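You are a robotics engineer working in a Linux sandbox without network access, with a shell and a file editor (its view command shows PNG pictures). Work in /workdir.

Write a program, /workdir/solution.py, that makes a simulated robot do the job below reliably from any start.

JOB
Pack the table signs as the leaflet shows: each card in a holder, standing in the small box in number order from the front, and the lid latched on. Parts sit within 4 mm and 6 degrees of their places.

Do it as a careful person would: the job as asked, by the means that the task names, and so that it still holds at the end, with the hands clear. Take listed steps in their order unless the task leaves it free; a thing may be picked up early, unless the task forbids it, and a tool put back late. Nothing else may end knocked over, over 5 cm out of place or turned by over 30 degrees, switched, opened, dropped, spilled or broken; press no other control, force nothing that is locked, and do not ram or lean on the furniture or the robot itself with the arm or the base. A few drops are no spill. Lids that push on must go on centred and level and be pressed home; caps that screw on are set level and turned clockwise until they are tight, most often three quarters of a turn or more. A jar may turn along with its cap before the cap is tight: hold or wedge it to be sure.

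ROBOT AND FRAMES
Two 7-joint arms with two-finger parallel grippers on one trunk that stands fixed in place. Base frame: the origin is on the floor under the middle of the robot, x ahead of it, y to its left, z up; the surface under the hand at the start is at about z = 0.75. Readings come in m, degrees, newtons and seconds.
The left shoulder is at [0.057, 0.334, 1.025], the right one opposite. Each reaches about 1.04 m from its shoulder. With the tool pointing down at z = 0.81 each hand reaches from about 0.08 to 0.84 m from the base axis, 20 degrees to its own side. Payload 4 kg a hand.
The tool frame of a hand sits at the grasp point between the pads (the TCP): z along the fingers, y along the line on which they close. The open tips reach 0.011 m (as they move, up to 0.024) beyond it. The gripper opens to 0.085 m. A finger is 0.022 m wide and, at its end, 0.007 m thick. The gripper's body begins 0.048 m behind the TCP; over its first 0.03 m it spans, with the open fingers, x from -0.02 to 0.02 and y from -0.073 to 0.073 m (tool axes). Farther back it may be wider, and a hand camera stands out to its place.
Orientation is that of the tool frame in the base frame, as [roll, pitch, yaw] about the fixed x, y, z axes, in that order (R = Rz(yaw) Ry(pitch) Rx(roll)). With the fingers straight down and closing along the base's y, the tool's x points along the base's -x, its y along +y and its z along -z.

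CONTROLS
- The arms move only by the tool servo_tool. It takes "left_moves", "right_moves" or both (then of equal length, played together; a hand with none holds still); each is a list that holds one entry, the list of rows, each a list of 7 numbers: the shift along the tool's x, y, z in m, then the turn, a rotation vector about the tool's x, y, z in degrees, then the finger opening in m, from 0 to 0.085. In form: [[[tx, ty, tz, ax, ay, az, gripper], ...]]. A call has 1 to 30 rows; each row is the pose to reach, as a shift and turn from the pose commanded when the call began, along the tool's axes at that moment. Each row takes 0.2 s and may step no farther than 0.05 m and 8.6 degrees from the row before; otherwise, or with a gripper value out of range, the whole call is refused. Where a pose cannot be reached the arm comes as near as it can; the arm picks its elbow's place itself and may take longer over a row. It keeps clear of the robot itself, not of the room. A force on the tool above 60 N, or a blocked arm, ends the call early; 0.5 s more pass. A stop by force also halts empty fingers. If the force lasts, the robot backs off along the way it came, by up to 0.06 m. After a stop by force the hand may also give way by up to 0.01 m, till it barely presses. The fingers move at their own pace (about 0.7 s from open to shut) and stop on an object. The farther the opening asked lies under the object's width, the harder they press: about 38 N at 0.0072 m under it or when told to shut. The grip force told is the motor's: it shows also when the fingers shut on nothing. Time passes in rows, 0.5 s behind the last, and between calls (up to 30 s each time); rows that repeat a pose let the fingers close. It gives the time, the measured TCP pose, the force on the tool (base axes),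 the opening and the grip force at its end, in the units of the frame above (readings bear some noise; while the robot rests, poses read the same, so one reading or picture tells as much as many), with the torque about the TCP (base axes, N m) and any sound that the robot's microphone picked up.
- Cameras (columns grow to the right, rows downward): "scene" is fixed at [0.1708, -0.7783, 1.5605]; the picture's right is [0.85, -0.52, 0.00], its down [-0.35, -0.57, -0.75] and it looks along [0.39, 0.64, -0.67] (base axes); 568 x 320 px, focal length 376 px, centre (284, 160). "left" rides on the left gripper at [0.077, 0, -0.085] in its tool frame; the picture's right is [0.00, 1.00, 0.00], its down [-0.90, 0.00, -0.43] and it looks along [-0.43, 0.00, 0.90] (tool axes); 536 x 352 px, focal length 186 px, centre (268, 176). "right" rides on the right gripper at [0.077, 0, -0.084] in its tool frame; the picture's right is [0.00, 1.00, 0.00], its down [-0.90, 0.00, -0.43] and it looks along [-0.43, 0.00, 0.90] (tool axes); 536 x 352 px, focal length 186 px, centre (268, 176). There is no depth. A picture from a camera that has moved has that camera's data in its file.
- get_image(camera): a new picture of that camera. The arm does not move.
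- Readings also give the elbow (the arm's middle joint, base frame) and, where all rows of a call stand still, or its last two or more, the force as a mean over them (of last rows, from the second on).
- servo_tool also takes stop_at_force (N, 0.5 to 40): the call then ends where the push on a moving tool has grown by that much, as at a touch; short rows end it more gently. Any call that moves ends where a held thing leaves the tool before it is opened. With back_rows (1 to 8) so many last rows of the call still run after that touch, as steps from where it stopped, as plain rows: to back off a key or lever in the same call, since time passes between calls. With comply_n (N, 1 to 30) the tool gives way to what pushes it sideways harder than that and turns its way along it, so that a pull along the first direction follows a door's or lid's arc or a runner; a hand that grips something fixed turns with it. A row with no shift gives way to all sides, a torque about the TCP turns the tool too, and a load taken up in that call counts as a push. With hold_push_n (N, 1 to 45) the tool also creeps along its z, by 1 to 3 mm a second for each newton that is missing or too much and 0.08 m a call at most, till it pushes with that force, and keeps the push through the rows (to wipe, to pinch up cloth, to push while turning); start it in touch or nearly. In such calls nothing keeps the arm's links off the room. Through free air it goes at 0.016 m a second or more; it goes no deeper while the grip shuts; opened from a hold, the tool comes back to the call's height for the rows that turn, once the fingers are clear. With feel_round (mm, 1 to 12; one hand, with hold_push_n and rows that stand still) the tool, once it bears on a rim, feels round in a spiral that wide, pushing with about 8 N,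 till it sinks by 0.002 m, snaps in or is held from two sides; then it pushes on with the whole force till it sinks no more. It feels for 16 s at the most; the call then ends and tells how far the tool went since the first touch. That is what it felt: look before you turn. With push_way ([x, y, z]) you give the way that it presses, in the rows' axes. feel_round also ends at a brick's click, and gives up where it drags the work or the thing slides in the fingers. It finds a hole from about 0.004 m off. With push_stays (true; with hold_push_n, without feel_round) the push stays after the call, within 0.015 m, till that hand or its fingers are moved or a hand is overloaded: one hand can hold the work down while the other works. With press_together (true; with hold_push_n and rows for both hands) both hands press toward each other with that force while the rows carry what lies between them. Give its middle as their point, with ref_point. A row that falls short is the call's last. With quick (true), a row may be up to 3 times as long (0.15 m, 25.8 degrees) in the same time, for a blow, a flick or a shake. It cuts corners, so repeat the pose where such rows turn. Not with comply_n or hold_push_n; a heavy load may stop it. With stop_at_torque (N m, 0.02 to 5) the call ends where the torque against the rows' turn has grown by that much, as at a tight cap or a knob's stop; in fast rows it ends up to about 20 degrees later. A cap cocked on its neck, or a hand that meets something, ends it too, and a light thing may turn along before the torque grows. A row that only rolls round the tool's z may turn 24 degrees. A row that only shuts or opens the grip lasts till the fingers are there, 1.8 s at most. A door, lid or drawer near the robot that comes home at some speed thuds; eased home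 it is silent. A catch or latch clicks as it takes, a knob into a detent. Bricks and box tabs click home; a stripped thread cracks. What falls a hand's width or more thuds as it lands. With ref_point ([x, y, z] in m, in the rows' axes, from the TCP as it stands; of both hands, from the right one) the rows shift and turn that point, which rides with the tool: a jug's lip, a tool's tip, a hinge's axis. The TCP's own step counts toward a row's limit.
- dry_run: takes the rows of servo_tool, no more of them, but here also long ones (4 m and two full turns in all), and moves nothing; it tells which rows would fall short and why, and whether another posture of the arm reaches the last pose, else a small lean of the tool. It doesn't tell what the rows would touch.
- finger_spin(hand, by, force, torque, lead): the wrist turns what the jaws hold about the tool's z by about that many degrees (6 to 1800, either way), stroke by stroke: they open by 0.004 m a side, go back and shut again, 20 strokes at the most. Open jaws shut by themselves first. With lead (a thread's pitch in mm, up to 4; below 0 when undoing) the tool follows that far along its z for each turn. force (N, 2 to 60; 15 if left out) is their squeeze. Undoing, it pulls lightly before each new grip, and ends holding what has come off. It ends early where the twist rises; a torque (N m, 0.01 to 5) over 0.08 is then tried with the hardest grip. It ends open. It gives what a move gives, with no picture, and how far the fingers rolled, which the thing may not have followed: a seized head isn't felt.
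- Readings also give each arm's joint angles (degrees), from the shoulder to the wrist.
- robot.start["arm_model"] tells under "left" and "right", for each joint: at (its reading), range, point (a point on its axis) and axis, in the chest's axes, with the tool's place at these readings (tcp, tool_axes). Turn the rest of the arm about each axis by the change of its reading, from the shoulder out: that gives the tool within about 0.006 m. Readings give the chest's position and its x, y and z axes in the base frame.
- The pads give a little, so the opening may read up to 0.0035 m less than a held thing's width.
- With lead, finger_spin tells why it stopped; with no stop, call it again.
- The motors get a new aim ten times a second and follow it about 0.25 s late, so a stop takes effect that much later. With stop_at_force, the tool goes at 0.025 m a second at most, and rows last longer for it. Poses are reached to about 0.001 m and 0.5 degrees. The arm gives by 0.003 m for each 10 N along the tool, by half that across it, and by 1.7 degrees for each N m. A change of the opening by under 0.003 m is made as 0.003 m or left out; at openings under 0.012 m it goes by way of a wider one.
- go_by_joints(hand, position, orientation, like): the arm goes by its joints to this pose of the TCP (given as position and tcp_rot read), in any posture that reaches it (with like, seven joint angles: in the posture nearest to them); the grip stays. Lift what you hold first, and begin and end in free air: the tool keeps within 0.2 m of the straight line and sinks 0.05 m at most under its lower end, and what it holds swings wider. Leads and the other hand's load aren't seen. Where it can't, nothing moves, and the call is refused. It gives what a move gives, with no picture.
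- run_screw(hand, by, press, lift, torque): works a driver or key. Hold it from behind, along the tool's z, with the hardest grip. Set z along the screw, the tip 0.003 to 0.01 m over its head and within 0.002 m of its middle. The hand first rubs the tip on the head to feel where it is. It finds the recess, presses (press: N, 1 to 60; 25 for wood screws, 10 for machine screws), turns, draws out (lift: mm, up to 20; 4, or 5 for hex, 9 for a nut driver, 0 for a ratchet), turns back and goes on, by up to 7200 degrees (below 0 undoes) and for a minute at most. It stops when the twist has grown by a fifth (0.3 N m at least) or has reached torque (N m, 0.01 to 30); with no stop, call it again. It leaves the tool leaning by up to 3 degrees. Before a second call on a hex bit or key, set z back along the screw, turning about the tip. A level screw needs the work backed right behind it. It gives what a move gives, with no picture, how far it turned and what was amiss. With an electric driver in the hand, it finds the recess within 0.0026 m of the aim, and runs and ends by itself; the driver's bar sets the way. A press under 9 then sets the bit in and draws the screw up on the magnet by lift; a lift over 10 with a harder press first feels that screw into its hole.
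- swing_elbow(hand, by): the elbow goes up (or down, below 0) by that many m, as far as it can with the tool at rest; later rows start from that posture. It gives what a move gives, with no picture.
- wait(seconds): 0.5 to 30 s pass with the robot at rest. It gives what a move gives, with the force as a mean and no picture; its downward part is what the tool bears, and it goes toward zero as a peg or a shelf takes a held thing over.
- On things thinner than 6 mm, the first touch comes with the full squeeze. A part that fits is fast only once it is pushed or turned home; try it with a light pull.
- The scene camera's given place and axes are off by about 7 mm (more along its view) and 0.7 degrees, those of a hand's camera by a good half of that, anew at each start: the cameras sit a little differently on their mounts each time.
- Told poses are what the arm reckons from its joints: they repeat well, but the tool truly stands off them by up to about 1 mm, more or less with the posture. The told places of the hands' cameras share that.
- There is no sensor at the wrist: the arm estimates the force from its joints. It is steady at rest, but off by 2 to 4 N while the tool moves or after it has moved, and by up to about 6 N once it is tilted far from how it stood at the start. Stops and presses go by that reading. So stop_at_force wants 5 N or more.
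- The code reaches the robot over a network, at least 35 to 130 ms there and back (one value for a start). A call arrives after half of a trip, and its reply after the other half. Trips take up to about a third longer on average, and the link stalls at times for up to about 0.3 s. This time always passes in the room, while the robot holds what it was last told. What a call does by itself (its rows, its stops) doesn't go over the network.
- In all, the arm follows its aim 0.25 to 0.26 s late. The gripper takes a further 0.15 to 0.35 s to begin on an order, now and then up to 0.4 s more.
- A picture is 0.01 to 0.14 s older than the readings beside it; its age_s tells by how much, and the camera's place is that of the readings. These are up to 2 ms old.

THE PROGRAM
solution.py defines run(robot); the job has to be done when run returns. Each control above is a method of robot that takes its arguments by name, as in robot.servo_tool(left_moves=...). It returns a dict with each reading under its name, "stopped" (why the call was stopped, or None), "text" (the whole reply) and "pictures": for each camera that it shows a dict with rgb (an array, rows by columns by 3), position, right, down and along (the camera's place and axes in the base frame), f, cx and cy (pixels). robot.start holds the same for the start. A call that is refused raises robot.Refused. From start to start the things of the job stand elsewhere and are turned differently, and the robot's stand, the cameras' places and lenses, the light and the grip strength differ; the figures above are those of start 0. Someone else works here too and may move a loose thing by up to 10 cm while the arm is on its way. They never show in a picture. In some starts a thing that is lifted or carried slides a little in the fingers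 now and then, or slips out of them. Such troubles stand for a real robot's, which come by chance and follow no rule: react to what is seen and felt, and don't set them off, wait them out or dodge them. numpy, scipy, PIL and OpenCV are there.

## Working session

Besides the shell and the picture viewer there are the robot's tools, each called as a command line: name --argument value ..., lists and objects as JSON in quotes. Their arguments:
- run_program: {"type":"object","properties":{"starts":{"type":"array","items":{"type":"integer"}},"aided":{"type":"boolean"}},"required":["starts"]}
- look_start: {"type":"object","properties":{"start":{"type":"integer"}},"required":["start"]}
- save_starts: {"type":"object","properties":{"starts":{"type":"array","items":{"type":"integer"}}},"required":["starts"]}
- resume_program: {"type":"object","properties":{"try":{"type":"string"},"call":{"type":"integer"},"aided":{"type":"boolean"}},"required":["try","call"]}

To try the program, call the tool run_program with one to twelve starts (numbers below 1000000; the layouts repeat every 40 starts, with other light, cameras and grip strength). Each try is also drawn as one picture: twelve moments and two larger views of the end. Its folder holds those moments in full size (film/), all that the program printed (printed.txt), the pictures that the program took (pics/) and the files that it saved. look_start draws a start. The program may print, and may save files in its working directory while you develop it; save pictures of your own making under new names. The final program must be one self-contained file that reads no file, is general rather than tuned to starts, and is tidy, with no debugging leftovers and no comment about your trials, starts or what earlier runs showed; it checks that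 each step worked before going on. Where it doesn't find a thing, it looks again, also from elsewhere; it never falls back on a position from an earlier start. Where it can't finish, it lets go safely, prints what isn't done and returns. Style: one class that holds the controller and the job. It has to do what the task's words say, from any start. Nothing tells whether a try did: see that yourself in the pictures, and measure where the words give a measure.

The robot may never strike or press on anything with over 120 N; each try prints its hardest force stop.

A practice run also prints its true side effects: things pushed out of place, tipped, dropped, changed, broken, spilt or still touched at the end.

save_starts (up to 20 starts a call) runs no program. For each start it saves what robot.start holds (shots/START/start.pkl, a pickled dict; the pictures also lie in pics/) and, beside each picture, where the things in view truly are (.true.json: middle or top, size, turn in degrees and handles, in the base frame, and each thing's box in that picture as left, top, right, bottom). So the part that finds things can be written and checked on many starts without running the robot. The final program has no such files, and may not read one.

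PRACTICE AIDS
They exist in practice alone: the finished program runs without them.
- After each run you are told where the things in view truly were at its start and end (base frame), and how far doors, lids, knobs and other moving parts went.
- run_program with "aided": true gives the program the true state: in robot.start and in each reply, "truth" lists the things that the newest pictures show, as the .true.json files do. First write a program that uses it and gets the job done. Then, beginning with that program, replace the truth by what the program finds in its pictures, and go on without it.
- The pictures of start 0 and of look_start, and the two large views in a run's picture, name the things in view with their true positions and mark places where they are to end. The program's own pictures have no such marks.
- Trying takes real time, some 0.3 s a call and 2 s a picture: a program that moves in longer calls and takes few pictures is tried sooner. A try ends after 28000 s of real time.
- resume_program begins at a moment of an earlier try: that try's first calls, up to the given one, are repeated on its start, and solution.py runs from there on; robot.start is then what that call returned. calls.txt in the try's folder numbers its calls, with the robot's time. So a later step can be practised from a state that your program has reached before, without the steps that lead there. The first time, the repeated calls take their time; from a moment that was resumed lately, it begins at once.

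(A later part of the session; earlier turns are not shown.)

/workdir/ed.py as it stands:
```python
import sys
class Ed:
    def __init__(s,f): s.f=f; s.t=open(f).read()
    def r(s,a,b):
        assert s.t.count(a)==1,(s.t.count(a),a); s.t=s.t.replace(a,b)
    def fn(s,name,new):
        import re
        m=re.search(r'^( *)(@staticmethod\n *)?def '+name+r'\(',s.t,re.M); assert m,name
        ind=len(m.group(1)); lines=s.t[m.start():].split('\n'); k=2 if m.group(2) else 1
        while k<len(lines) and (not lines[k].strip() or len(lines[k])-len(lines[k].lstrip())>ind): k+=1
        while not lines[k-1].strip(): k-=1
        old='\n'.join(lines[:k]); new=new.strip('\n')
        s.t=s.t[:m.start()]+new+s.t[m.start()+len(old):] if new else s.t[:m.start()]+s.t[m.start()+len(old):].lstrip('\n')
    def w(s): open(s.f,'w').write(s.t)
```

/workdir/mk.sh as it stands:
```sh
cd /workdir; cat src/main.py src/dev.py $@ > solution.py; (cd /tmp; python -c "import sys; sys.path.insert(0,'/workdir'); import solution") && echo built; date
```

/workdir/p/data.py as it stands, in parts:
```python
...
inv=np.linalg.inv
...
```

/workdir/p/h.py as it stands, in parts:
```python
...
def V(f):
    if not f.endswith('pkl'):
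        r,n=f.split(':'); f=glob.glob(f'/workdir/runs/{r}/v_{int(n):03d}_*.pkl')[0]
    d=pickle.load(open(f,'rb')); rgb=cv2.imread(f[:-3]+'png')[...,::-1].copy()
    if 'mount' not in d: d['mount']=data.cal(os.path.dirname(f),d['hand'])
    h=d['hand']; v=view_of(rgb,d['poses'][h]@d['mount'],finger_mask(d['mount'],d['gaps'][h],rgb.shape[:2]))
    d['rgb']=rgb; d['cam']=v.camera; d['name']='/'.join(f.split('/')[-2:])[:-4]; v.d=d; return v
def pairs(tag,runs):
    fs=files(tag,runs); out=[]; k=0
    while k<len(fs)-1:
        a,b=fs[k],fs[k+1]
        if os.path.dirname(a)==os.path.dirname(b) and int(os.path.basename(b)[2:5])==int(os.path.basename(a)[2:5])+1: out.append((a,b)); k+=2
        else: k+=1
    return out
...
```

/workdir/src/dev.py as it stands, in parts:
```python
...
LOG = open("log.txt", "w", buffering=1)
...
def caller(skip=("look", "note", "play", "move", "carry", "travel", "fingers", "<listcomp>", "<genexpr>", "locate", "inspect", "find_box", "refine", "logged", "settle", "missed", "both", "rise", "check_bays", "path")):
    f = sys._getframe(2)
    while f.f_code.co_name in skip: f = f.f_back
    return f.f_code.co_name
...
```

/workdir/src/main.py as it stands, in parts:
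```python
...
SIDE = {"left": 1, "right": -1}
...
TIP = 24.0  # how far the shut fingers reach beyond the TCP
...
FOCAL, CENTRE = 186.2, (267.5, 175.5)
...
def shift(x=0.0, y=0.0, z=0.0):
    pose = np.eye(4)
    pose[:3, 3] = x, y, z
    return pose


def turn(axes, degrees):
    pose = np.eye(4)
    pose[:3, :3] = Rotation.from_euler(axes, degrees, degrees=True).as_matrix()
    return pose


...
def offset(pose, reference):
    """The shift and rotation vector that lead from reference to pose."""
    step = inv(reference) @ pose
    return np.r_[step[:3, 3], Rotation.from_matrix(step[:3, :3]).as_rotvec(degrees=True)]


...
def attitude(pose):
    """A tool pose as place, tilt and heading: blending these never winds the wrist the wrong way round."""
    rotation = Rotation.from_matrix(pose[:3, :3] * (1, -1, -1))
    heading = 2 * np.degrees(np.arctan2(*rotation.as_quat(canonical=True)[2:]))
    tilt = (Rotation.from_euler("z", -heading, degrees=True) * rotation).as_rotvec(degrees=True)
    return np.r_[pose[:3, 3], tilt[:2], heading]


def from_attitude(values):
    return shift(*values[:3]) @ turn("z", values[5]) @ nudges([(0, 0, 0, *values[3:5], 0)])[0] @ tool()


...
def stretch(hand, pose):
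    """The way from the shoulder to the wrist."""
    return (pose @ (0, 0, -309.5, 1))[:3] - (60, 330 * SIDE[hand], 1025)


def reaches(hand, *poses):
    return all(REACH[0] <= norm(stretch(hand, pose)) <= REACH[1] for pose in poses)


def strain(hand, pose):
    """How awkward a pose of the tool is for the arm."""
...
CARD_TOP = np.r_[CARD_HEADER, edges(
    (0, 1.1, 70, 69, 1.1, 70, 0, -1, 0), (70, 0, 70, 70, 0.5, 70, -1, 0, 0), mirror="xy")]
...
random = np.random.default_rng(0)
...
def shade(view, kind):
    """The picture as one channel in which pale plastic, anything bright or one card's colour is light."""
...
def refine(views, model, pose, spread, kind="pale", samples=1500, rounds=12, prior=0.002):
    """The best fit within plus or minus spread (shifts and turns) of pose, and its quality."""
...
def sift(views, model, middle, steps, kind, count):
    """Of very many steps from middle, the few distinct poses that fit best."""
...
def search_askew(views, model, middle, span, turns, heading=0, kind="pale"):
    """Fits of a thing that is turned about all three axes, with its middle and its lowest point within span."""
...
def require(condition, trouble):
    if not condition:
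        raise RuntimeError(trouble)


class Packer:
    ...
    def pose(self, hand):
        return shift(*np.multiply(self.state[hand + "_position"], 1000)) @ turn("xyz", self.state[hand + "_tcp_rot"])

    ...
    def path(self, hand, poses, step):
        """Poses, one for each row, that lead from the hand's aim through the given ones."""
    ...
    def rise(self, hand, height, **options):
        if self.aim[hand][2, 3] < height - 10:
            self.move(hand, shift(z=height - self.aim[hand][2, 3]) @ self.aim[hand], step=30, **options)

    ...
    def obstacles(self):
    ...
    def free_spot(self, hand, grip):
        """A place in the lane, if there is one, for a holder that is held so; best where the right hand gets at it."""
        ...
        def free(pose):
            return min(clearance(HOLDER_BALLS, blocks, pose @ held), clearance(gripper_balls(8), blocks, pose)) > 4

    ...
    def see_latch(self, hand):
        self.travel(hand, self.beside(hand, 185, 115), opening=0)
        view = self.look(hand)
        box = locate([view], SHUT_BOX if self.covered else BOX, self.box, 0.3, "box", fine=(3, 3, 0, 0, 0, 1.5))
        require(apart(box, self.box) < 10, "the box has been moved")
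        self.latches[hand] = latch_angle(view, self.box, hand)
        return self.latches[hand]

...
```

```bash
cd /workdir; cat > p/i3.py <<'E'
from h import *
def tip(v,col):
    d=v.d; hand=d['hand']; card=d['poses'][hand]@d['held'][hand]
    fit,q=refine([v],CARD_TOP,card,(0,3,14,0,0,2),col,samples=600)
    return offset(fit,card)[2],q
def tip2(v,col):
    d=v.d; hand=d['hand']
    rel=inv(d['mount'])
    column=int(CENTRE[0]+FOCAL*rel[0,3]/rel[2,3])
    strip=(shade(v,col)*v.clear)[:,column-9:column+10].max(1)
    return strip
out=[]
for run in sys.argv[1:]:
  for a,b in pairs('insert_card',run):
    va,v=V(a),V(b)
    if v.d['hand'] not in v.d['held']: continue
    d=v.d; hand=d['hand']; card=d['poses'][hand]@d['held'][hand]
    C=lambda t:np.multiply(t['centre'],1000)
    tc=min([t for t in d['truth'] if 'table card' in t['name']],key=lambda t:norm(C(t)-(card@(0,0,35,1))[:3]))
    col=tc['name'].split()[0]; ec=card[:3,:3].T@(C(tc)-(card@(0,0,35,1))[:3])
    (za,qa),(zb,qb)=tip(va,col),tip(v,col)
    out.append((zb-za,zb-ec[2]))
    if abs(za-zb)>1.5 or abs(zb)>3.5 or abs(ec[2])>3: print(v.d['name'],hand,col,ec,'fit',round(za,1),round(zb,1),round(qa,2),round(qb,2))
print(np.percentile(np.abs(out),(50,90,97),axis=0))
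E
cd p; python i3.py 046 073
```

```text
046_start100/v_038_insert_card left yellow [ 1.2 -1.5  1.8] fit 3.6 3.6 0.68 0.68
046_start101/v_066_insert_card right green [0.1 0.3 0.3] fit -13.9 -14.0 0.77 0.79
046_start103/v_069_insert_card left blue [-0.7 -0.3  1.3] fit -1.4 1.7 0.62 0.73
046_start105/v_052_insert_card left green [ 0.7 -0.4  1.8] fit 2.1 3.9 0.77 0.79
046_start106/v_031_insert_card left red [0.8 0.2 0.8] fit -2.3 0.1 0.55 0.6
046_start107/v_052_insert_card left blue [-1.   0.5  0.2] fit 2.1 -1.5 0.64 0.66
046_start108/v_039_insert_card left red [1.  0.6 1.6] fit 5.3 5.3 0.7 0.71
046_start108/v_046_insert_card left yellow [1.  0.  1.1] fit 2.3 4.1 0.7 0.7
046_start109/v_055_insert_card left yellow [ 1.4 -0.2 -1. ] fit 2.8 1.3 0.77 0.75
046_start110/v_038_insert_card left yellow [ 0.  -0.1  0.9] fit 2.6 4.1 0.74 0.88
046_start111/v_031_insert_card left red [-0.2  0.1  1.2] fit -4.8 -4.8 0.65 0.66
046_start111/v_038_insert_card left yellow [0.6 0.  1. ] fit -0.2 -3.4 0.74 0.61
073_start120/v_031_insert_card left red [-1.2  0.8  1.6] fit -5.5 -5.5 0.66 0.6
073_start120/v_038_insert_card left yellow [-2.2  0.2 -4.8] fit -12.5 -13.9 0.66 0.65
073_start120/v_041_insert_card left yellow [-3.6  0.9 -6. ] fit 2.7 -14.0 0.54 0.63
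073_start120/v_044_insert_card left yellow [-2.   0.8  0.1] fit -3.5 3.2 0.55 0.54
073_start120/v_057_insert_card left green [-1.7  0.9  1.9] fit -13.5 -13.6 0.73 0.72
073_start120/v_066_insert_card left blue [-1.3  0.9 -4.2] fit -8.6 -8.6 0.59 0.6
073_start122/v_046_insert_card left yellow [ 1.5 -0.6  0. ] fit 6.8 6.8 0.75 0.74
073_start123/v_052_insert_card left green [-0.9  0.4  0.9] fit -0.6 1.5 0.71 0.79
073_start124/v_046_insert_card left yellow [ 0.2 -0.1  1.6] fit 4.5 -0.3 0.69 0.66
073_start124/v_053_insert_card left green [ 1.4 -0.3  1.6] fit 4.4 4.4 0.75 0.74
073_start127/v_031_insert_card left red [-1.   0.2  1. ] fit -4.8 -4.8 0.78 0.79
073_start127/v_038_insert_card left yellow [-0.8  0.6 -0.2] fit -2.3 -3.7 0.82 0.83
073_start127/v_045_insert_card left green [-1.5  0.4  0.4] fit -1.4 -3.9 0.85 0.85
073_start130/v_048_insert_card right red [-0.6  0.4  0.1] fit -14.0 -14.0 0.8 0.8
073_start131/v_064_insert_card left green [ 0.3 -0.5  0.7] fit 2.9 1.2 0.66 0.75
[[ 0.   1.3]
 [ 1.8  4.6]
 [ 3.8 10.1]]
```

```bash
cd /workdir; cat > p/i3.py <<'E'
from h import *
def header_end(view, colour):
    """The row of the picture up to which the card in the fingers shows its colour."""
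    strip = shade(view, colour)[190::-1, 248:288].max(1)
    return np.argmax(np.r_[strip, 0] < 0.5 * np.median(strip[:30]))
out=[]
for run in sys.argv[1:]:
  for a,b in pairs('insert_card',run):
    va,v=V(a),V(b)
    if v.d['hand'] not in v.d['held']: continue
    d=v.d; hand=d['hand']; card=d['poses'][hand]@d['held'][hand]
    C=lambda t:np.multiply(t['centre'],1000)
    tc=min([t for t in d['truth'] if 'table card' in t['name']],key=lambda t:norm(C(t)-(card@(0,0,35,1))[:3]))
    col=tc['name'].split()[0]; ec=card[:3,:3].T@(C(tc)-(card@(0,0,35,1))[:3])
    za,zb=header_end(va,col),header_end(v,col)
    out.append(zb-za)
    if abs(za-zb)>1 or abs(ec[2])>3 or zb<60: print(v.d['name'],hand,col,ec,'rows',za,zb)
print(np.unique(out,return_counts=True))
E
cd p; python i3.py 046 073
```

```text
046_start106/v_031_insert_card left red [0.8 0.2 0.8] rows 0 0
046_start106/v_038_insert_card left yellow [-0.   0.2  1. ] rows 0 109
046_start107/v_045_insert_card left green [-0.9 -0.   0.3] rows 139 141
046_start108/v_039_insert_card left red [1.  0.6 1.6] rows 117 0
073_start120/v_038_insert_card left yellow [-2.2  0.2 -4.8] rows 122 122
073_start120/v_041_insert_card left yellow [-3.6  0.9 -6. ] rows 113 105
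073_start120/v_066_insert_card left blue [-1.3  0.9 -4.2] rows 122 122
073_start123/v_052_insert_card left green [-0.9  0.4  0.9] rows 139 141
073_start126/v_039_insert_card left red [-0.   0.4  0.8] rows 0 0
073_start126/v_046_insert_card left yellow [-1.2  0.1 -2.4] rows 0 114
073_start127/v_045_insert_card left green [-1.5  0.4  0.4] rows 122 120
(array([-117,   -8,   -2,   -1,    0,    1,    2,  109,  114]), array([ 1,  1,  1,  5, 70, 13,  2,  1,  1]))
```

```bash
cd /workdir/p; python - <<'E'
from h import *
import re
for a in ([384.1,279.4,970.,34.9,-18.1,-76.6],[427.2,268.7,830.7,34.9,-18.1,-76.6],[456.8,291.2,824.1,-5.8,-25.,6.4]):
    s=stretch('right',from_attitude(np.array(a))); print(s,np.degrees(np.arctan2(s[1],s[0])))
# largest swings that worked
rows=[]
for f in glob.glob('/workdir/runs/0[4-7]*/joints.txt'):
    for l in open(f):
        m=re.findall(r'\[([^\]]*)\]',l)
        if len(m)==2:
            L,R=[np.array(x.split(),float) for x in m]
            rows.append((R[0],R[1],R[2],f.split('/')[-2],l.split()[1],'R')); rows.append((-L[0],L[1],-L[2],f.split('/')[-2],l.split()[1],'L'))
rows=[r for r in rows if r[1]>35 and r[0]>50]
seen=set()
for r in sorted(rows,reverse=True):
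    if (r[3],r[5]) not in seen: seen.add((r[3],r[5])); print(r)
    if len(seen)>14: break
E
```

```text
[133.8 656.9 184.5] 78.4832649302216
[176.9 646.2  45.2] 74.68608188911031
[263.7 636.7  78.1] 67.50671701809841
(np.float64(92.0), np.float64(59.0), np.float64(27.0), '050_start3', 'release', 'R')
(np.float64(82.0), np.float64(42.0), np.float64(49.0), '073_start131', 'park', 'R')
(np.float64(82.0), np.float64(42.0), np.float64(47.0), '061_start18', 'park', 'R')
(np.float64(81.0), np.float64(58.0), np.float64(-1.0), '052_start2', 'release', 'R')
(np.float64(81.0), np.float64(43.0), np.float64(92.0), '054_start9', 'survey', 'L')
(np.float64(81.0), np.float64(43.0), np.float64(47.0), '061_start15', 'park', 'R')
(np.float64(81.0), np.float64(41.0), np.float64(89.0), '046_start102', 'release', 'L')
(np.float64(81.0), np.float64(38.0), np.float64(86.0), '073_start130', 'park', 'L')
(np.float64(81.0), np.float64(38.0), np.float64(86.0), '051_start4', 'park', 'L')
(np.float64(79.0), np.float64(46.0), np.float64(87.0), '072_start4', 'survey', 'L')
(np.float64(79.0), np.float64(42.0), np.float64(82.0), '051_start2', 'survey', 'L')
(np.float64(79.0), np.float64(42.0), np.float64(82.0), '046_start107', 'survey', 'L')
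(np.float64(78.0), np.float64(54.0), np.float64(2.0), '073_start125', 'rescue', 'R')
(np.float64(78.0), np.float64(43.0), np.float64(83.0), '046_start110', 'survey', 'L')
(np.float64(78.0), np.float64(40.0), np.float64(78.0), '072_start5', 'survey', 'L')
```

```bash
cd /workdir; cat > /tmp/e1.py <<'E'
import sys; sys.path.insert(0,'/workdir')
from ed import Ed
e=Ed('/workdir/src/main.py')
e.fn('search_askew','''def search_askew(views, model, middle, span, turns, heading=0, kind="pale"):
    """Fits of a thing that is turned about all three axes, with its middle and its lowest point within span."""
    points = model[:, 0, :3]
    corners = points[ConvexHull(points, qhull_options="QJ").vertices]
    steps = np.empty((1000000, 6), np.float32)
    for part in np.split(steps, 50):
        spread = random.uniform(-1, 1, part.shape) * np.r_[span, turns]
        rotation = Rotation.from_euler("xyz", spread[:, 3:] + (0, 0, heading), degrees=True)
        part[:, :2] = spread[:, :2] - rotation.apply(corners.mean(0))[:, :2]
        part[:, 2] = spread[:, 2] - (rotation.as_matrix()[:, 2] @ corners.T).min(1)
        part[:, 3:] = rotation.as_rotvec(degrees=True)
    poses = sift(views, model, middle, steps, kind, 6)
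    poses = [refine(views, model, pose, (25, 7, 7, 12, 6, 6), kind)[0] for pose in poses]
    return [refine(views, model, pose, (8, 4, 8, 6, 5, 3), kind, rounds=20) for pose in poses]
''')
e.fn('strain','''def strain(hand, pose):
    """How awkward a pose of the tool is for the arm."""
    *_, sideways, forward, heading = attitude(pose)
    x, y, _ = stretch(hand, pose)
    across = np.degrees(np.arctan2(-SIDE[hand] * y, x))
    outward = 110 if np.hypot(sideways, forward) < 45 else 20
    if not (reaches(hand, pose) and across < 69 and -150 < SIDE[hand] * heading < outward
            and pose[0, 2] > -0.6 and pose[2, 2] < -0.3):
        return np.inf
    return 0.5 * np.hypot(sideways, forward + 10) + 0.1 * abs(heading + 45 * SIDE[hand]) + max(0, across - 55)
''')
e.r('''        self.clicks = 0
        self.attempt''','''        self.cramped = set()  # the hands whose arm fell short in its present posture
        self.clicks = 0
        self.attempt''')
e.r('''        require(stopped or pressing or norm(miss[:3]) < 20, f"the {hand} arm fell short")''',
'''        if not (stopped or pressing) and norm(miss[:3]) > 20:
            self.cramped.add(hand)
            raise RuntimeError(f"the {hand} arm fell short")''')
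e.r('''        self.rise(hand, height - 15)
        swing, lift, *_, wrist, _ = self.state[hand + "_joint angles"]
        if abs(swing) > 110 or lift < -3 or wrist < -45:''','''        self.rise(hand, height - 15, pressing=hand in self.cramped)
        swing, lift, *_, wrist, _ = self.state[hand + "_joint angles"]
        if hand in self.cramped or abs(swing) > 110 or lift < -3 or wrist < -45:''')
e.r('''like=joints.tolist()))
        self.aim[hand] = self.pose(hand)''','''like=joints.tolist()))
        self.aim[hand] = self.pose(hand)
        self.cramped.discard(hand)''')
e.r('''    def free_spot(self, hand, grip):
        """A place in the lane, if there is one, for a holder that is held so; best where the right hand gets at it."""''',
'''    def free_spot(self, hand, grip, retake=True):
        """A place in the lane, if there is one, for a holder that is held so; the right hand may have to retake it."""''')
e.r('''far = max(0, norm(stretch("right"''','''far = retake * max(0, norm(stretch("right"''')
e.r('''        """Carries the held holder just over the table toward a free spot, as far as the way is free."""
        held, blocks = self.held[hand], self.obstacles()
        place = self.free_spot(hand, inv(held))''','''        """Carries the held holder just over the table, away from its edge and toward a free spot."""
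        held, blocks = self.held[hand], self.obstacles()
        place = self.free_spot(hand, inv(held), retake=hand == "left")''')
e.r("np.clip(self.box[0, 3], 540, 620)","np.clip(self.box[0, 3], 540, 640)")
e.r("np.clip(self.box[0, 3] - 50, 520, 600)","np.clip(self.box[0, 3] - 40, 520, 640)")
e.r('''        return max(self.see_latch(hand) for hand in ("right", "left")) < 10''',
'''        return max(self.see_latch(hand) for hand in ("right", "left")) < (26 if self.clicks >= 2 else 10)''')
e.w()
e=Ed('/workdir/src/dev.py')
e.r('''        if any("thud" in l''','''        if caller() == "shut_latches" and "left_force" in reply and norm(reply["left_force"]) > 8: print("    push", self.calls, *[np.r_[(inv(self.box) @ np.r_[reply[h + "_force"], 0])[:3], (inv(self.box) @ shift(*np.multiply(reply[h + "_position"], 1000)) @ turn("xyz", reply[h + "_tcp_rot"]) @ (11, 0, TIP, 1))[1:3]] for h in SIDE], file=LOG)
        if any("thud" in l''')
e.w()
E
python /tmp/e1.py; sh mk.sh; cd p; time python s11.py 073_start128:18 2>&1 | cut -c1-300
```

```text
built
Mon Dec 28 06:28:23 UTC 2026
073_start128:18 ['blue'] {(-157, 246, 31): 0, (62, 1, 35): 0, (-107, 144, 43): 102, (200, 189, 31): 0} lane [-32.8 218.2]
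   -> ['[199. 189.  31.] tilt 0', '[-158.  247.   31.] tilt 0', '[-108.  145.   41.] tilt 104'] ['blue'] missing 0 26
   rescue [-108.  145.   41.] tilt 104 left [-99.6 161.6  86.   14.2  11.7 -37.5] grip [-21.2  32.7   2.5 -90.   -0.   15. ] spot [ 643.    48.3  799.7   14.2  -14.7 -104. ]
    1
maxrss MB 322.3125
real	0m29.385s
user	0m36.200s
sys	0m0.112s
```

run_program --starts '[125,128,132,133,134,135,136,137,138,139,140,141]' --aided true

```text
start 125: the program ran to its end; ended at 789 s after 435 calls; force stops 1, the hardest at 60 N; side effects: none; picture: runs/074_start125/film.png
truly, at the start (base frame, m): small clear box middle [0.559, -0.038, 0.797], turned -91.0 degrees; lid with the black handle middle [0.591, -0.34, 0.769], turned 91.0 degrees; acrylic sign holder middle [0.467, 0.173, 0.781], turned -90.0 degrees; red table card middle [0.638, 0.368, 0.791], turned 9.0 degrees; acrylic sign holder middle [0.535, 0.173, 0.781], turned -95.0 degrees; yellow table card middle [0.648, 0.309, 0.791], turned 9.0 degrees; acrylic sign holder middle [0.614, 0.183, 0.781], turned -88.0 degrees; green table card middle [0.633, 0.398, 0.791], turned 9.0 degrees; acrylic sign holder middle [0.766, 0.141, 0.781], turned -106.0 degrees; blue table card middle [0.644, 0.335, 0.791], turned 9.0 degrees; right latch of the small box middle [0.558, -0.151, 0.81], turned to 158.0 degrees (shut 0.0, open 158.0); left latch of the small box middle [0.56, 0.076, 0.81], turned to 158.0 degrees (shut 0.0, open 158.0); card rack middle [0.641, 0.351, 0.76], turned 9.0 degrees; table sign leaflet middle [0.804, -0.231, 0.895], turned -92.0 degrees; marker pack middle [0.515, 0.485, 0.759], turned -3.0 degrees; red timer middle [0.665, 0.485, 0.759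], turned -95.0 degrees
truly, at the end (base frame, m): small clear box middle [0.564, -0.04, 0.797], turned -92.0 degrees; lid with the black handle middle [0.563, -0.04, 0.85], turned 88.0 degrees; acrylic sign holder middle [0.543, -0.038, 0.785], turned -92.0 degrees; red table card middle [0.503, -0.038, 0.793], turned -91.0 degrees; acrylic sign holder middle [0.502, -0.038, 0.785], turned -91.0 degrees; yellow table card middle [0.543, -0.037, 0.793], turned -92.0 degrees; acrylic sign holder middle [0.624, -0.041, 0.785], turned -92.0 degrees; green table card middle [0.584, -0.039, 0.793], turned -92.0 degrees; acrylic sign holder middle [0.584, -0.039, 0.785], turned -92.0 degrees; blue table card middle [0.624, -0.041, 0.793], turned 88.0 degrees; marker pack middle [0.515, 0.485, 0.759], turned -3.0 degrees; brown kit box left front ear middle [0.467, 0.641, 0.751], turned to -0.0 degrees (shut 90.0, open 0.0); brown kit box inner wall middle [0.59, 0.581, 0.751], turned to -0.0 degrees (shut 90.0, open 0.0); brown kit box wall top middle [0.59, 0.61, 0.751], turned to -0.0 degrees (shut 90.0, open 0.0); brown kit box front wall middle [0.59, 0.64, 0.751], turned to -0.0 degrees (shut 90.0, open 0.0); red timer middle [0.665, 0.485, 0.759], turned -95.0 degrees
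truly, parts that move: right latch of the small box turns from 0 (shut) to 158 (open) degrees: 158 at the start, -0 to 158 on the way, -0 at the end; left latch of the small box turns from 0 (shut) to 158 (open) degrees: 158 at the start, -0 to 158 on the way, -0 at the end; brown kit box left front ear turns from 90 (shut) to 0 (open) degrees: -0 at the start, -0 to -0 on the way, -0 at the end; brown kit box inner wall turns from 90 (shut) to 0 (open) degrees: -0 at the start, -0 to -0 on the way, -0 at the end; brown kit box wall top turns from 90 (shut) to 0 (open) degrees: -0 at the start, -0 to -0 on the way, -0 at the end; brown kit box front wall turns from 90 (shut) to 0 (open) degrees: -0 at the start, -0 to -0 on the way, -0 at the end; brown kit box right front ear turns from 90 (shut) to 0 (open) degrees: -0 at the start, -0 to -0 on the way, -0 at the end
  (call 8, picture 0)
Trouble: the holder has been moved.
  (call 26, picture 8)
Trouble: the blue card has been moved.
  (call 194, picture 56)
  askew 0.35 [82, 372, 41] 29 true [([79, 382, 41], 6)] call 208 picture 62
  thud measure_card call 218
Trouble: the left hand lost what it held.
  (call 218, picture 64)
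  thud home call 265
Trouble: the right hand lost what it held.
  (call 269, picture 73)
The signs are packed and the lid is latched.
t 788.5 calls 435 pictures 112

start 128: the program ran to its end; ended at 781 s after 420 calls; force stops 1, the hardest at 60 N; side effects: none; picture: runs/074_start128/film.png
truly, at the start (base frame, m): small clear box middle [0.546, -0.188, 0.797], turned -102.0 degrees; lid with the black handle middle [0.573, -0.476, 0.769], turned -90.0 degrees; acrylic sign holder middle [0.452, 0.08, 0.781], turned -89.0 degrees; red table card middle [0.579, 0.214, 0.791], turned 9.0 degrees; acrylic sign holder middle [0.545, 0.033, 0.781], turned -90.0 degrees; yellow table card middle [0.589, 0.155, 0.791], turned 9.0 degrees; acrylic sign holder middle [0.608, 0.032, 0.781], turned -92.0 degrees; green table card middle [0.574, 0.244, 0.791], turned 9.0 degrees; acrylic sign holder middle [0.781, -0.046, 0.781], turned -116.0 degrees; blue table card middle [0.585, 0.181, 0.791], turned 9.0 degrees; right latch of the small box middle [0.522, -0.299, 0.81], turned to 158.0 degrees (shut 0.0, open 158.0); left latch of the small box middle [0.57, -0.077, 0.81], turned to 158.0 degrees (shut 0.0, open 158.0); table sign leaflet middle [0.794, -0.391, 0.895], turned -92.0 degrees; card rack middle [0.582, 0.198, 0.76], turned 9.0 degrees; marker pack middle [0.515, 0.335, 0.759], turned -3.0 degrees
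truly, at the end (base frame, m): small clear box middle [0.55, -0.186, 0.797], turned -101.0 degrees; lid with the black handle middle [0.551, -0.186, 0.85], turned -100.0 degrees; acrylic sign holder middle [0.489, -0.176, 0.785], turned -100.0 degrees; red table card middle [0.489, -0.176, 0.793], turned -100.0 degrees; acrylic sign holder middle [0.61, -0.199, 0.785], turned -101.0 degrees; yellow table card middle [0.529, -0.183, 0.793], turned -101.0 degrees; acrylic sign holder middle [0.569, -0.191, 0.785], turned 79.0 degrees; green table card middle [0.569, -0.191, 0.793], turned -101.0 degrees; acrylic sign holder middle [0.53, -0.184, 0.785], turned -101.0 degrees; blue table card middle [0.61, -0.199, 0.793], turned -101.0 degrees; brown kit box left front ear middle [0.467, 0.491, 0.751], turned to -0.0 degrees (shut 90.0, open 0.0); right latch of the small box middle [0.53, -0.292, 0.84], turned to -0.0 degrees (shut 0.0, open 158.0); brown kit box left side middle [0.467, 0.613, 0.751], turned to 0.0 degrees (shut 90.0, open 0.0); brown kit box front wall middle [0.59, 0.49, 0.751], turned to -0.0 degrees (shut 90.0, open 0.0); brown kit box wall top middle [0.59, 0.46, 0.751], turned to -0.0 degrees (shut 90.0, open 0.0); marker pack middle [0.515, 0.335, 0.759], turned -3.0 degrees
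truly, parts that move: right latch of the small box turns from 0 (shut) to 158 (open) degrees: 158 at the start, -0 to 158 on the way, -0 at the end; left latch of the small box turns from 0 (shut) to 158 (open) degrees: 158 at the start, -0 to 158 on the way, -0 at the end; brown kit box inner wall turns from 90 (shut) to 0 (open) degrees: -0 at the start, -0 to -0 on the way, -0 at the end; brown kit box wall top turns from 90 (shut) to 0 (open) degrees: -0 at the start, -0 to -0 on the way, -0 at the end; brown kit box left front ear turns from 90 (shut) to 0 (open) degrees: -0 at the start, -0 to -0 on the way, -0 at the end; brown kit box left side turns from 90 (shut) to 0 (open) degrees: 0 at the start, 0 to 0 on the way, 0 at the end; brown kit box front wall turns from 90 (shut) to 0 (open) degrees: -0 at the start, -0 to -0 on the way, -0 at the end
  (call 8, picture 0)
  high touch seat 14.3 call 33
  MISS put_aside right [ 0.5 -2.   4.3  0.6  0.1 -0.2] [ 592.3 -194.5  930.   -10.6   -0.1   78.8] [ -2.  36. -32.  86.  28.  57.  42.] call 37
  high touch put_aside 12.3 call 39
  (call 47, picture 11)
Trouble: the right hand lost what it held.
  (call 88, picture 24)
Trouble: stopped in row 1 (right hand): the held thing left the tool; the commanded pose is now the measured one.
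  (call 89, picture 24)
  rescue [-59.1 246.5  13.4] [  95.1    0.8 -123.8] left [555.3  52.1 796.7  -5.1  -0.8  56.1] call 146 picture 42
  (call 166, picture 45)
Trouble: the blue card has been moved.
  (call 273, picture 78)
  askew 0.52 [-37, 377, 40] 7 true [([-36, 377, 41], 6)] call 287 picture 84
  rescue [-36.7 377.   35.9] [-6.8  0.4  8.7] left [527.8 186.3 824.8  -7.  -24.5  10.2] call 287 picture 84
  thud take_lid call 350
Trouble: the right hand lost what it held.
  (call 350, picture 102)
Trouble: stopped in row 1 (right hand): the held thing left the tool; the commanded pose is now the measured one.
  (call 351, picture 102)
The signs are packed and the lid is latched.
t 780.8 calls 420 pictures 120

start 132: the program ran to its end; ended at 493 s after 280 calls; force stops 0; side effects: none; picture: runs/074_start132/film.png
truly, at the start (base frame, m): small clear box middle [0.601, -0.08, 0.797], turned -88.0 degrees; lid with the black handle middle [0.623, -0.382, 0.769], turned 168.0 degrees; acrylic sign holder middle [0.515, 0.156, 0.781], turned -100.0 degrees; red table card middle [0.564, 0.34, 0.791], turned -5.0 degrees; acrylic sign holder middle [0.586, 0.142, 0.781], turned -94.0 degrees; yellow table card middle [0.558, 0.28, 0.791], turned -5.0 degrees; acrylic sign holder middle [0.658, 0.127, 0.781], turned -80.0 degrees; green table card middle [0.566, 0.369, 0.791], turned -5.0 degrees; acrylic sign holder middle [0.851, 0.093, 0.781], turned -120.0 degrees; blue table card middle [0.56, 0.306, 0.791], turned -5.0 degrees; right latch of the small box middle [0.606, -0.194, 0.81], turned to 158.0 degrees (shut 0.0, open 158.0); left latch of the small box middle [0.596, 0.033, 0.81], turned to 158.0 degrees (shut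 0.0, open 158.0); card rack middle [0.562, 0.323, 0.76], turned -5.0 degrees
truly, at the end (base frame, m): small clear box middle [0.601, -0.083, 0.797], turned -87.0 degrees; lid with the black handle middle [0.601, -0.084, 0.85], turned -87.0 degrees; acrylic sign holder middle [0.58, -0.085, 0.785], turned -87.0 degrees; red table card middle [0.539, -0.087, 0.793], turned -87.0 degrees; acrylic sign holder middle [0.662, -0.081, 0.785], turned -87.0 degrees; yellow table card middle [0.58, -0.086, 0.793], turned -87.0 degrees; acrylic sign holder middle [0.539, -0.086, 0.785], turned -87.0 degrees; green table card middle [0.621, -0.084, 0.793], turned -87.0 degrees; acrylic sign holder middle [0.621, -0.083, 0.785], turned -87.0 degrees; blue table card middle [0.661, -0.082, 0.793], turned -87.0 degrees; marker pack middle [0.565, 0.435, 0.759], turned -3.0 degrees; brown kit box left front ear middle [0.517, 0.591, 0.751], turned to -0.0 degrees (shut 90.0, open 0.0); card rack middle [0.562, 0.326, 0.76], turned -5.0 degrees; brown kit box inner wall middle [0.64, 0.531, 0.751], turned to -0.0 degrees (shut 90.0, open 0.0); brown kit box wall top middle [0.64, 0.56, 0.751], turned to -0.0 degrees (shut 90.0, open 0.0); brown kit box front wall middle [0.64, 0.59, 0.751], turned to -0.0 degrees (shut 90.0, open 0.0)
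truly, parts that move: right latch of the small box turns from 0 (shut) to 158 (open) degrees: 158 at the start, -0 to 158 on the way, -0 at the end; left latch of the small box turns from 0 (shut) to 158 (open) degrees: 158 at the start, -0 to 158 on the way, 0 at the end; brown kit box inner wall turns from 90 (shut) to 0 (open) degrees: -0 at the start, -0 to -0 on the way, -0 at the end; brown kit box left front ear turns from 90 (shut) to 0 (open) degrees: -0 at the start, -0 to -0 on the way, -0 at the end; brown kit box wall top turns from 90 (shut) to 0 (open) degrees: -0 at the start, -0 to -0 on the way, -0 at the end; brown kit box front wall turns from 90 (shut) to 0 (open) degrees: -0 at the start, -0 to -0 on the way, -0 at the end; brown kit box left side turns from 90 (shut) to 0 (open) degrees: 0 at the start, 0 to 0 on the way, 0 at the end
  (call 8, picture 0)
The signs are packed and the lid is latched.
t 493.0 calls 280 pictures 76

start 133: the program ran to its end; ended at 636 s after 341 calls; force stops 0; side effects: none; picture: runs/074_start133/film.png
truly, at the start (base frame, m): small clear box middle [0.638, -0.224, 0.797], turned -98.0 degrees; lid with the black handle middle [0.594, -0.502, 0.769], turned 91.0 degrees; acrylic sign holder middle [0.493, 0.04, 0.781], turned -86.0 degrees; red table card middle [0.682, 0.215, 0.791], turned -5.0 degrees; acrylic sign holder middle [0.595, 0.003, 0.781], turned -93.0 degrees; yellow table card middle [0.677, 0.155, 0.791], turned -5.0 degrees; acrylic sign holder middle [0.678, -0.001, 0.781], turned -85.0 degrees; green table card middle [0.684, 0.245, 0.791], turned -5.0 degrees; acrylic sign holder middle [0.831, 0.019, 0.781], turned -61.0 degrees; blue table card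 middle [0.679, 0.182, 0.791], turned -5.0 degrees; right latch of the small box middle [0.621, -0.336, 0.81], turned to 158.0 degrees (shut 0.0, open 158.0); left latch of the small box middle [0.654, -0.112, 0.81], turned to 158.0 degrees (shut 0.0, open 158.0); marker pack middle [0.565, 0.335, 0.759], turned -3.0 degrees; table sign leaflet middle [0.855, -0.4, 0.895], turned -89.0 degrees; card rack middle [0.68, 0.198, 0.76], turned -5.0 degrees
truly, at the end (base frame, m): small clear box middle [0.638, -0.225, 0.797], turned -98.0 degrees; lid with the black handle middle [0.638, -0.227, 0.85], turned 82.0 degrees; acrylic sign holder middle [0.618, -0.222, 0.785], turned -98.0 degrees; red table card middle [0.577, -0.217, 0.793], turned -99.0 degrees; acrylic sign holder middle [0.699, -0.234, 0.785], turned -98.0 degrees; yellow table card middle [0.618, -0.223, 0.793], turned -98.0 degrees; acrylic sign holder middle [0.577, -0.216, 0.785], turned -99.0 degrees; green table card middle [0.658, -0.229, 0.793], turned -99.0 degrees; acrylic sign holder middle [0.658, -0.228, 0.785], turned -99.0 degrees; blue table card middle [0.699, -0.235, 0.793], turned -98.0 degrees; brown kit box left front ear middle [0.517, 0.491, 0.751], turned to -0.0 degrees (shut 90.0, open 0.0); right latch of the small box middle [0.623, -0.331, 0.84], turned to -0.0 degrees (shut 0.0, open 158.0); brown kit box left side middle [0.517, 0.613, 0.751], turned to 0.0 degrees (shut 90.0, open 0.0); marker pack middle [0.565, 0.335, 0.759], turned -3.0 degrees; brown kit box front wall middle [0.64, 0.49, 0.751], turned to -0.0 degrees (shut 90.0, open 0.0); brown kit box wall top middle [0.64, 0.46, 0.751], turned to -0.0 degrees (shut 90.0, open 0.0)
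truly, parts that move: right latch of the small box turns from 0 (shut) to 158 (open) degrees: 158 at the start, -0 to 158 on the way, -0 at the end; left latch of the small box turns from 0 (shut) to 158 (open) degrees: 158 at the start, -0 to 158 on the way, -0 at the end; brown kit box inner wall turns from 90 (shut) to 0 (open) degrees: -0 at the start, -0 to -0 on the way, -0 at the end; brown kit box wall top turns from 90 (shut) to 0 (open) degrees: -0 at the start, -0 to -0 on the way, -0 at the end; brown kit box left front ear turns from 90 (shut) to 0 (open) degrees: -0 at the start, -0 to -0 on the way, -0 at the end; brown kit box front wall turns from 90 (shut) to 0 (open) degrees: -0 at the start, -0 to -0 on the way, -0 at the end; brown kit box left side turns from 90 (shut) to 0 (open) degrees: 0 at the start, 0 to 0 on the way, 0 at the end
  (call 8, picture 0)
Trouble: the holder has been moved.
  (call 66, picture 18)
Trouble: the blue card has been moved.
  (call 207, picture 57)
  askew 0.56 [-18, 417, 41] 6 true [([-17, 416, 41], 6)] call 221 picture 63
  rescue [-18.1 416.4  37.4] [-6.  -0.4 -5.3] left [623.3 200.2 825.6  -6.2 -25.3  -3.9] call 221 picture 63
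The signs are packed and the lid is latched.
t 636.5 calls 341 pictures 93

start 134: the program ran to its end; ended at 543 s after 314 calls; force stops 0; side effects: none; picture: runs/074_start134/film.png
truly, at the start (base frame, m): small clear box middle [0.681, -0.114, 0.797], turned -87.0 degrees; lid with the black handle middle [0.662, -0.43, 0.769], turned -95.0 degrees; acrylic sign holder middle [0.543, 0.151, 0.781], turned -89.0 degrees; red table card middle [0.677, 0.314, 0.791], turned -3.0 degrees; acrylic sign holder middle [0.636, 0.097, 0.781], turned -92.0 degrees; yellow table card middle [0.674, 0.254, 0.791], turned -3.0 degrees; acrylic sign holder middle [0.705, 0.134, 0.781], turned -94.0 degrees; green table card middle [0.678, 0.344, 0.791], turned -3.0 degrees; acrylic sign holder middle [0.885, 0.09, 0.781], turned -64.0 degrees; blue table card middle [0.675, 0.28, 0.791], turned -3.0 degrees; card rack middle [0.676, 0.297, 0.76], turned -3.0 degrees; marker pack middle [0.615, 0.435, 0.759], turned -3.0 degrees; left latch of the small box middle [0.675, -0.001, 0.81], turned to 158.0 degrees (shut 0.0, open 158.0); right latch of the small box middle [0.687, -0.228, 0.81], turned to 158.0 degrees (shut 0.0, open 158.0)
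truly, at the end (base frame, m): small clear box middle [0.681, -0.117, 0.797], turned -88.0 degrees; lid with the black handle middle [0.68, -0.117, 0.85], turned -88.0 degrees; acrylic sign holder middle [0.66, -0.116, 0.785], turned -89.0 degrees; red table card middle [0.621, -0.12, 0.793], turned -89.0 degrees; acrylic sign holder middle [0.742, -0.114, 0.785], turned -88.0 degrees; yellow table card middle [0.66, -0.115, 0.793], turned -89.0 degrees; acrylic sign holder middle [0.62, -0.119, 0.785], turned -89.0 degrees; green table card middle [0.701, -0.114, 0.793], turned -89.0 degrees; acrylic sign holder middle [0.701, -0.115, 0.785], turned -89.0 degrees; blue table card middle [0.742, -0.114, 0.793], turned -88.0 degrees; brown kit box left front ear middle [0.567, 0.591, 0.751], turned to -0.0 degrees (shut 90.0, open 0.0); marker pack middle [0.615, 0.435, 0.759], turned -3.0 degrees; brown kit box inner wall middle [0.69, 0.531, 0.751], turned to -0.0 degrees (shut 90.0, open 0.0); brown kit box left side middle [0.567, 0.713, 0.751], turned to 0.0 degrees (shut 90.0, open 0.0); brown kit box wall top middle [0.69, 0.56, 0.751], turned to -0.0 degrees (shut 90.0, open 0.0); brown kit box front wall middle [0.69, 0.59, 0.751], turned to -0.0 degrees (shut 90.0, open 0.0)
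truly, parts that move: left latch of the small box turns from 0 (shut) to 158 (open) degrees: 158 at the start, -0 to 158 on the way, 0 at the end; right latch of the small box turns from 0 (shut) to 158 (open) degrees: 158 at the start, -0 to 158 on the way, -0 at the end; brown kit box inner wall turns from 90 (shut) to 0 (open) degrees: -0 at the start, -0 to -0 on the way, -0 at the end; brown kit box left front ear turns from 90 (shut) to 0 (open) degrees: -0 at the start, -0 to -0 on the way, -0 at the end; brown kit box left side turns from 90 (shut) to 0 (open) degrees: 0 at the start, 0 to 0 on the way, 0 at the end; brown kit box wall top turns from 90 (shut) to 0 (open) degrees: -0 at the start, -0 to -0 on the way, -0 at the end; brown kit box front wall turns from 90 (shut) to 0 (open) degrees: -0 at the start, -0 to -0 on the way, -0 at the end
  (call 8, picture 0)
  (call 101, picture 25)
The signs are packed and the lid is latched.
t 542.9 calls 314 pictures 86

start 135: the program ran to its end; ended at 618 s after 347 calls; force stops 0; side effects: none; picture: runs/074_start135/film.png
truly, at the start (base frame, m): small clear box middle [0.643, -0.09, 0.797], turned -95.0 degrees; lid with the black handle middle [0.627, -0.37, 0.769], turned -77.0 degrees; acrylic sign holder middle [0.512, 0.156, 0.781], turned -77.0 degrees; red table card middle [0.563, 0.342, 0.791], turned -4.0 degrees; acrylic sign holder middle [0.598, 0.163, 0.781], turned -92.0 degrees; yellow table card middle [0.559, 0.282, 0.791], turned -4.0 degrees; acrylic sign holder middle [0.679, 0.163, 0.781], turned -95.0 degrees; green table card middle [0.565, 0.372, 0.791], turned -4.0 degrees; acrylic sign holder middle [0.83, 0.089, 0.781], turned -105.0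 degrees; blue table card middle [0.56, 0.308, 0.791], turned -4.0 degrees; right latch of the small box middle [0.634, -0.203, 0.81], turned to 158.0 degrees (shut 0.0, open 158.0); left latch of the small box middle [0.652, 0.023, 0.81], turned to 158.0 degrees (shut 0.0, open 158.0); card rack middle [0.561, 0.325, 0.76], turned -4.0 degrees
truly, at the end (base frame, m): small clear box middle [0.643, -0.091, 0.797], turned -95.0 degrees; lid with the black handle middle [0.644, -0.092, 0.85], turned -94.0 degrees; acrylic sign holder middle [0.623, -0.089, 0.785], turned -94.0 degrees; red table card middle [0.582, -0.088, 0.793], turned -95.0 degrees; acrylic sign holder middle [0.703, -0.097, 0.785], turned -95.0 degrees; yellow table card middle [0.623, -0.09, 0.793], turned -94.0 degrees; acrylic sign holder middle [0.582, -0.087, 0.785], turned -95.0 degrees; green table card middle [0.663, -0.094, 0.793], turned -94.0 degrees; acrylic sign holder middle [0.663, -0.093, 0.785], turned -94.0 degrees; blue table card middle [0.703, -0.098, 0.793], turned -95.0 degrees; marker pack middle [0.565, 0.435, 0.759], turned -3.0 degrees; card rack middle [0.562, 0.337, 0.76], turned -4.0 degrees; brown kit box inner wall middle [0.64, 0.531, 0.751], turned to -0.0 degrees (shut 90.0, open 0.0); red timer middle [0.715, 0.435, 0.759], turned -95.0 degrees; right latch of the small box middle [0.635, -0.198, 0.84], turned to -0.0 degrees (shut 0.0, open 158.0); brown kit box right front ear middle [0.763, 0.591, 0.751], turned to -0.0 degrees (shut 90.0, open 0.0)
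truly, parts that move: right latch of the small box turns from 0 (shut) to 158 (open) degrees: 158 at the start, -0 to 158 on the way, -0 at the end; left latch of the small box turns from 0 (shut) to 158 (open) degrees: 158 at the start, -0 to 158 on the way, 0 at the end; brown kit box inner wall turns from 90 (shut) to 0 (open) degrees: -0 at the start, -0 to -0 on the way, -0 at the end; brown kit box left front ear turns from 90 (shut) to 0 (open) degrees: -0 at the start, -0 to -0 on the way, -0 at the end; brown kit box wall top turns from 90 (shut) to 0 (open) degrees: -0 at the start, -0 to -0 on the way, -0 at the end; brown kit box front wall turns from 90 (shut) to 0 (open) degrees: -0 at the start, -0 to -0 on the way, -0 at the end; brown kit box right front ear turns from 90 (shut) to 0 (open) degrees: -0 at the start, -0 to -0 on the way, -0 at the end
  (call 8, picture 0)
  high touch put_aside 21.4 call 54
  (call 62, picture 16)
Trouble: the blue card has been moved.
  (call 209, picture 59)
  askew 0.36 [-117, 424, 24] 64 true [([-115, 401, 41], 6)] call 223 picture 65
The signs are packed and the lid is latched.
t 617.6 calls 347 pictures 97

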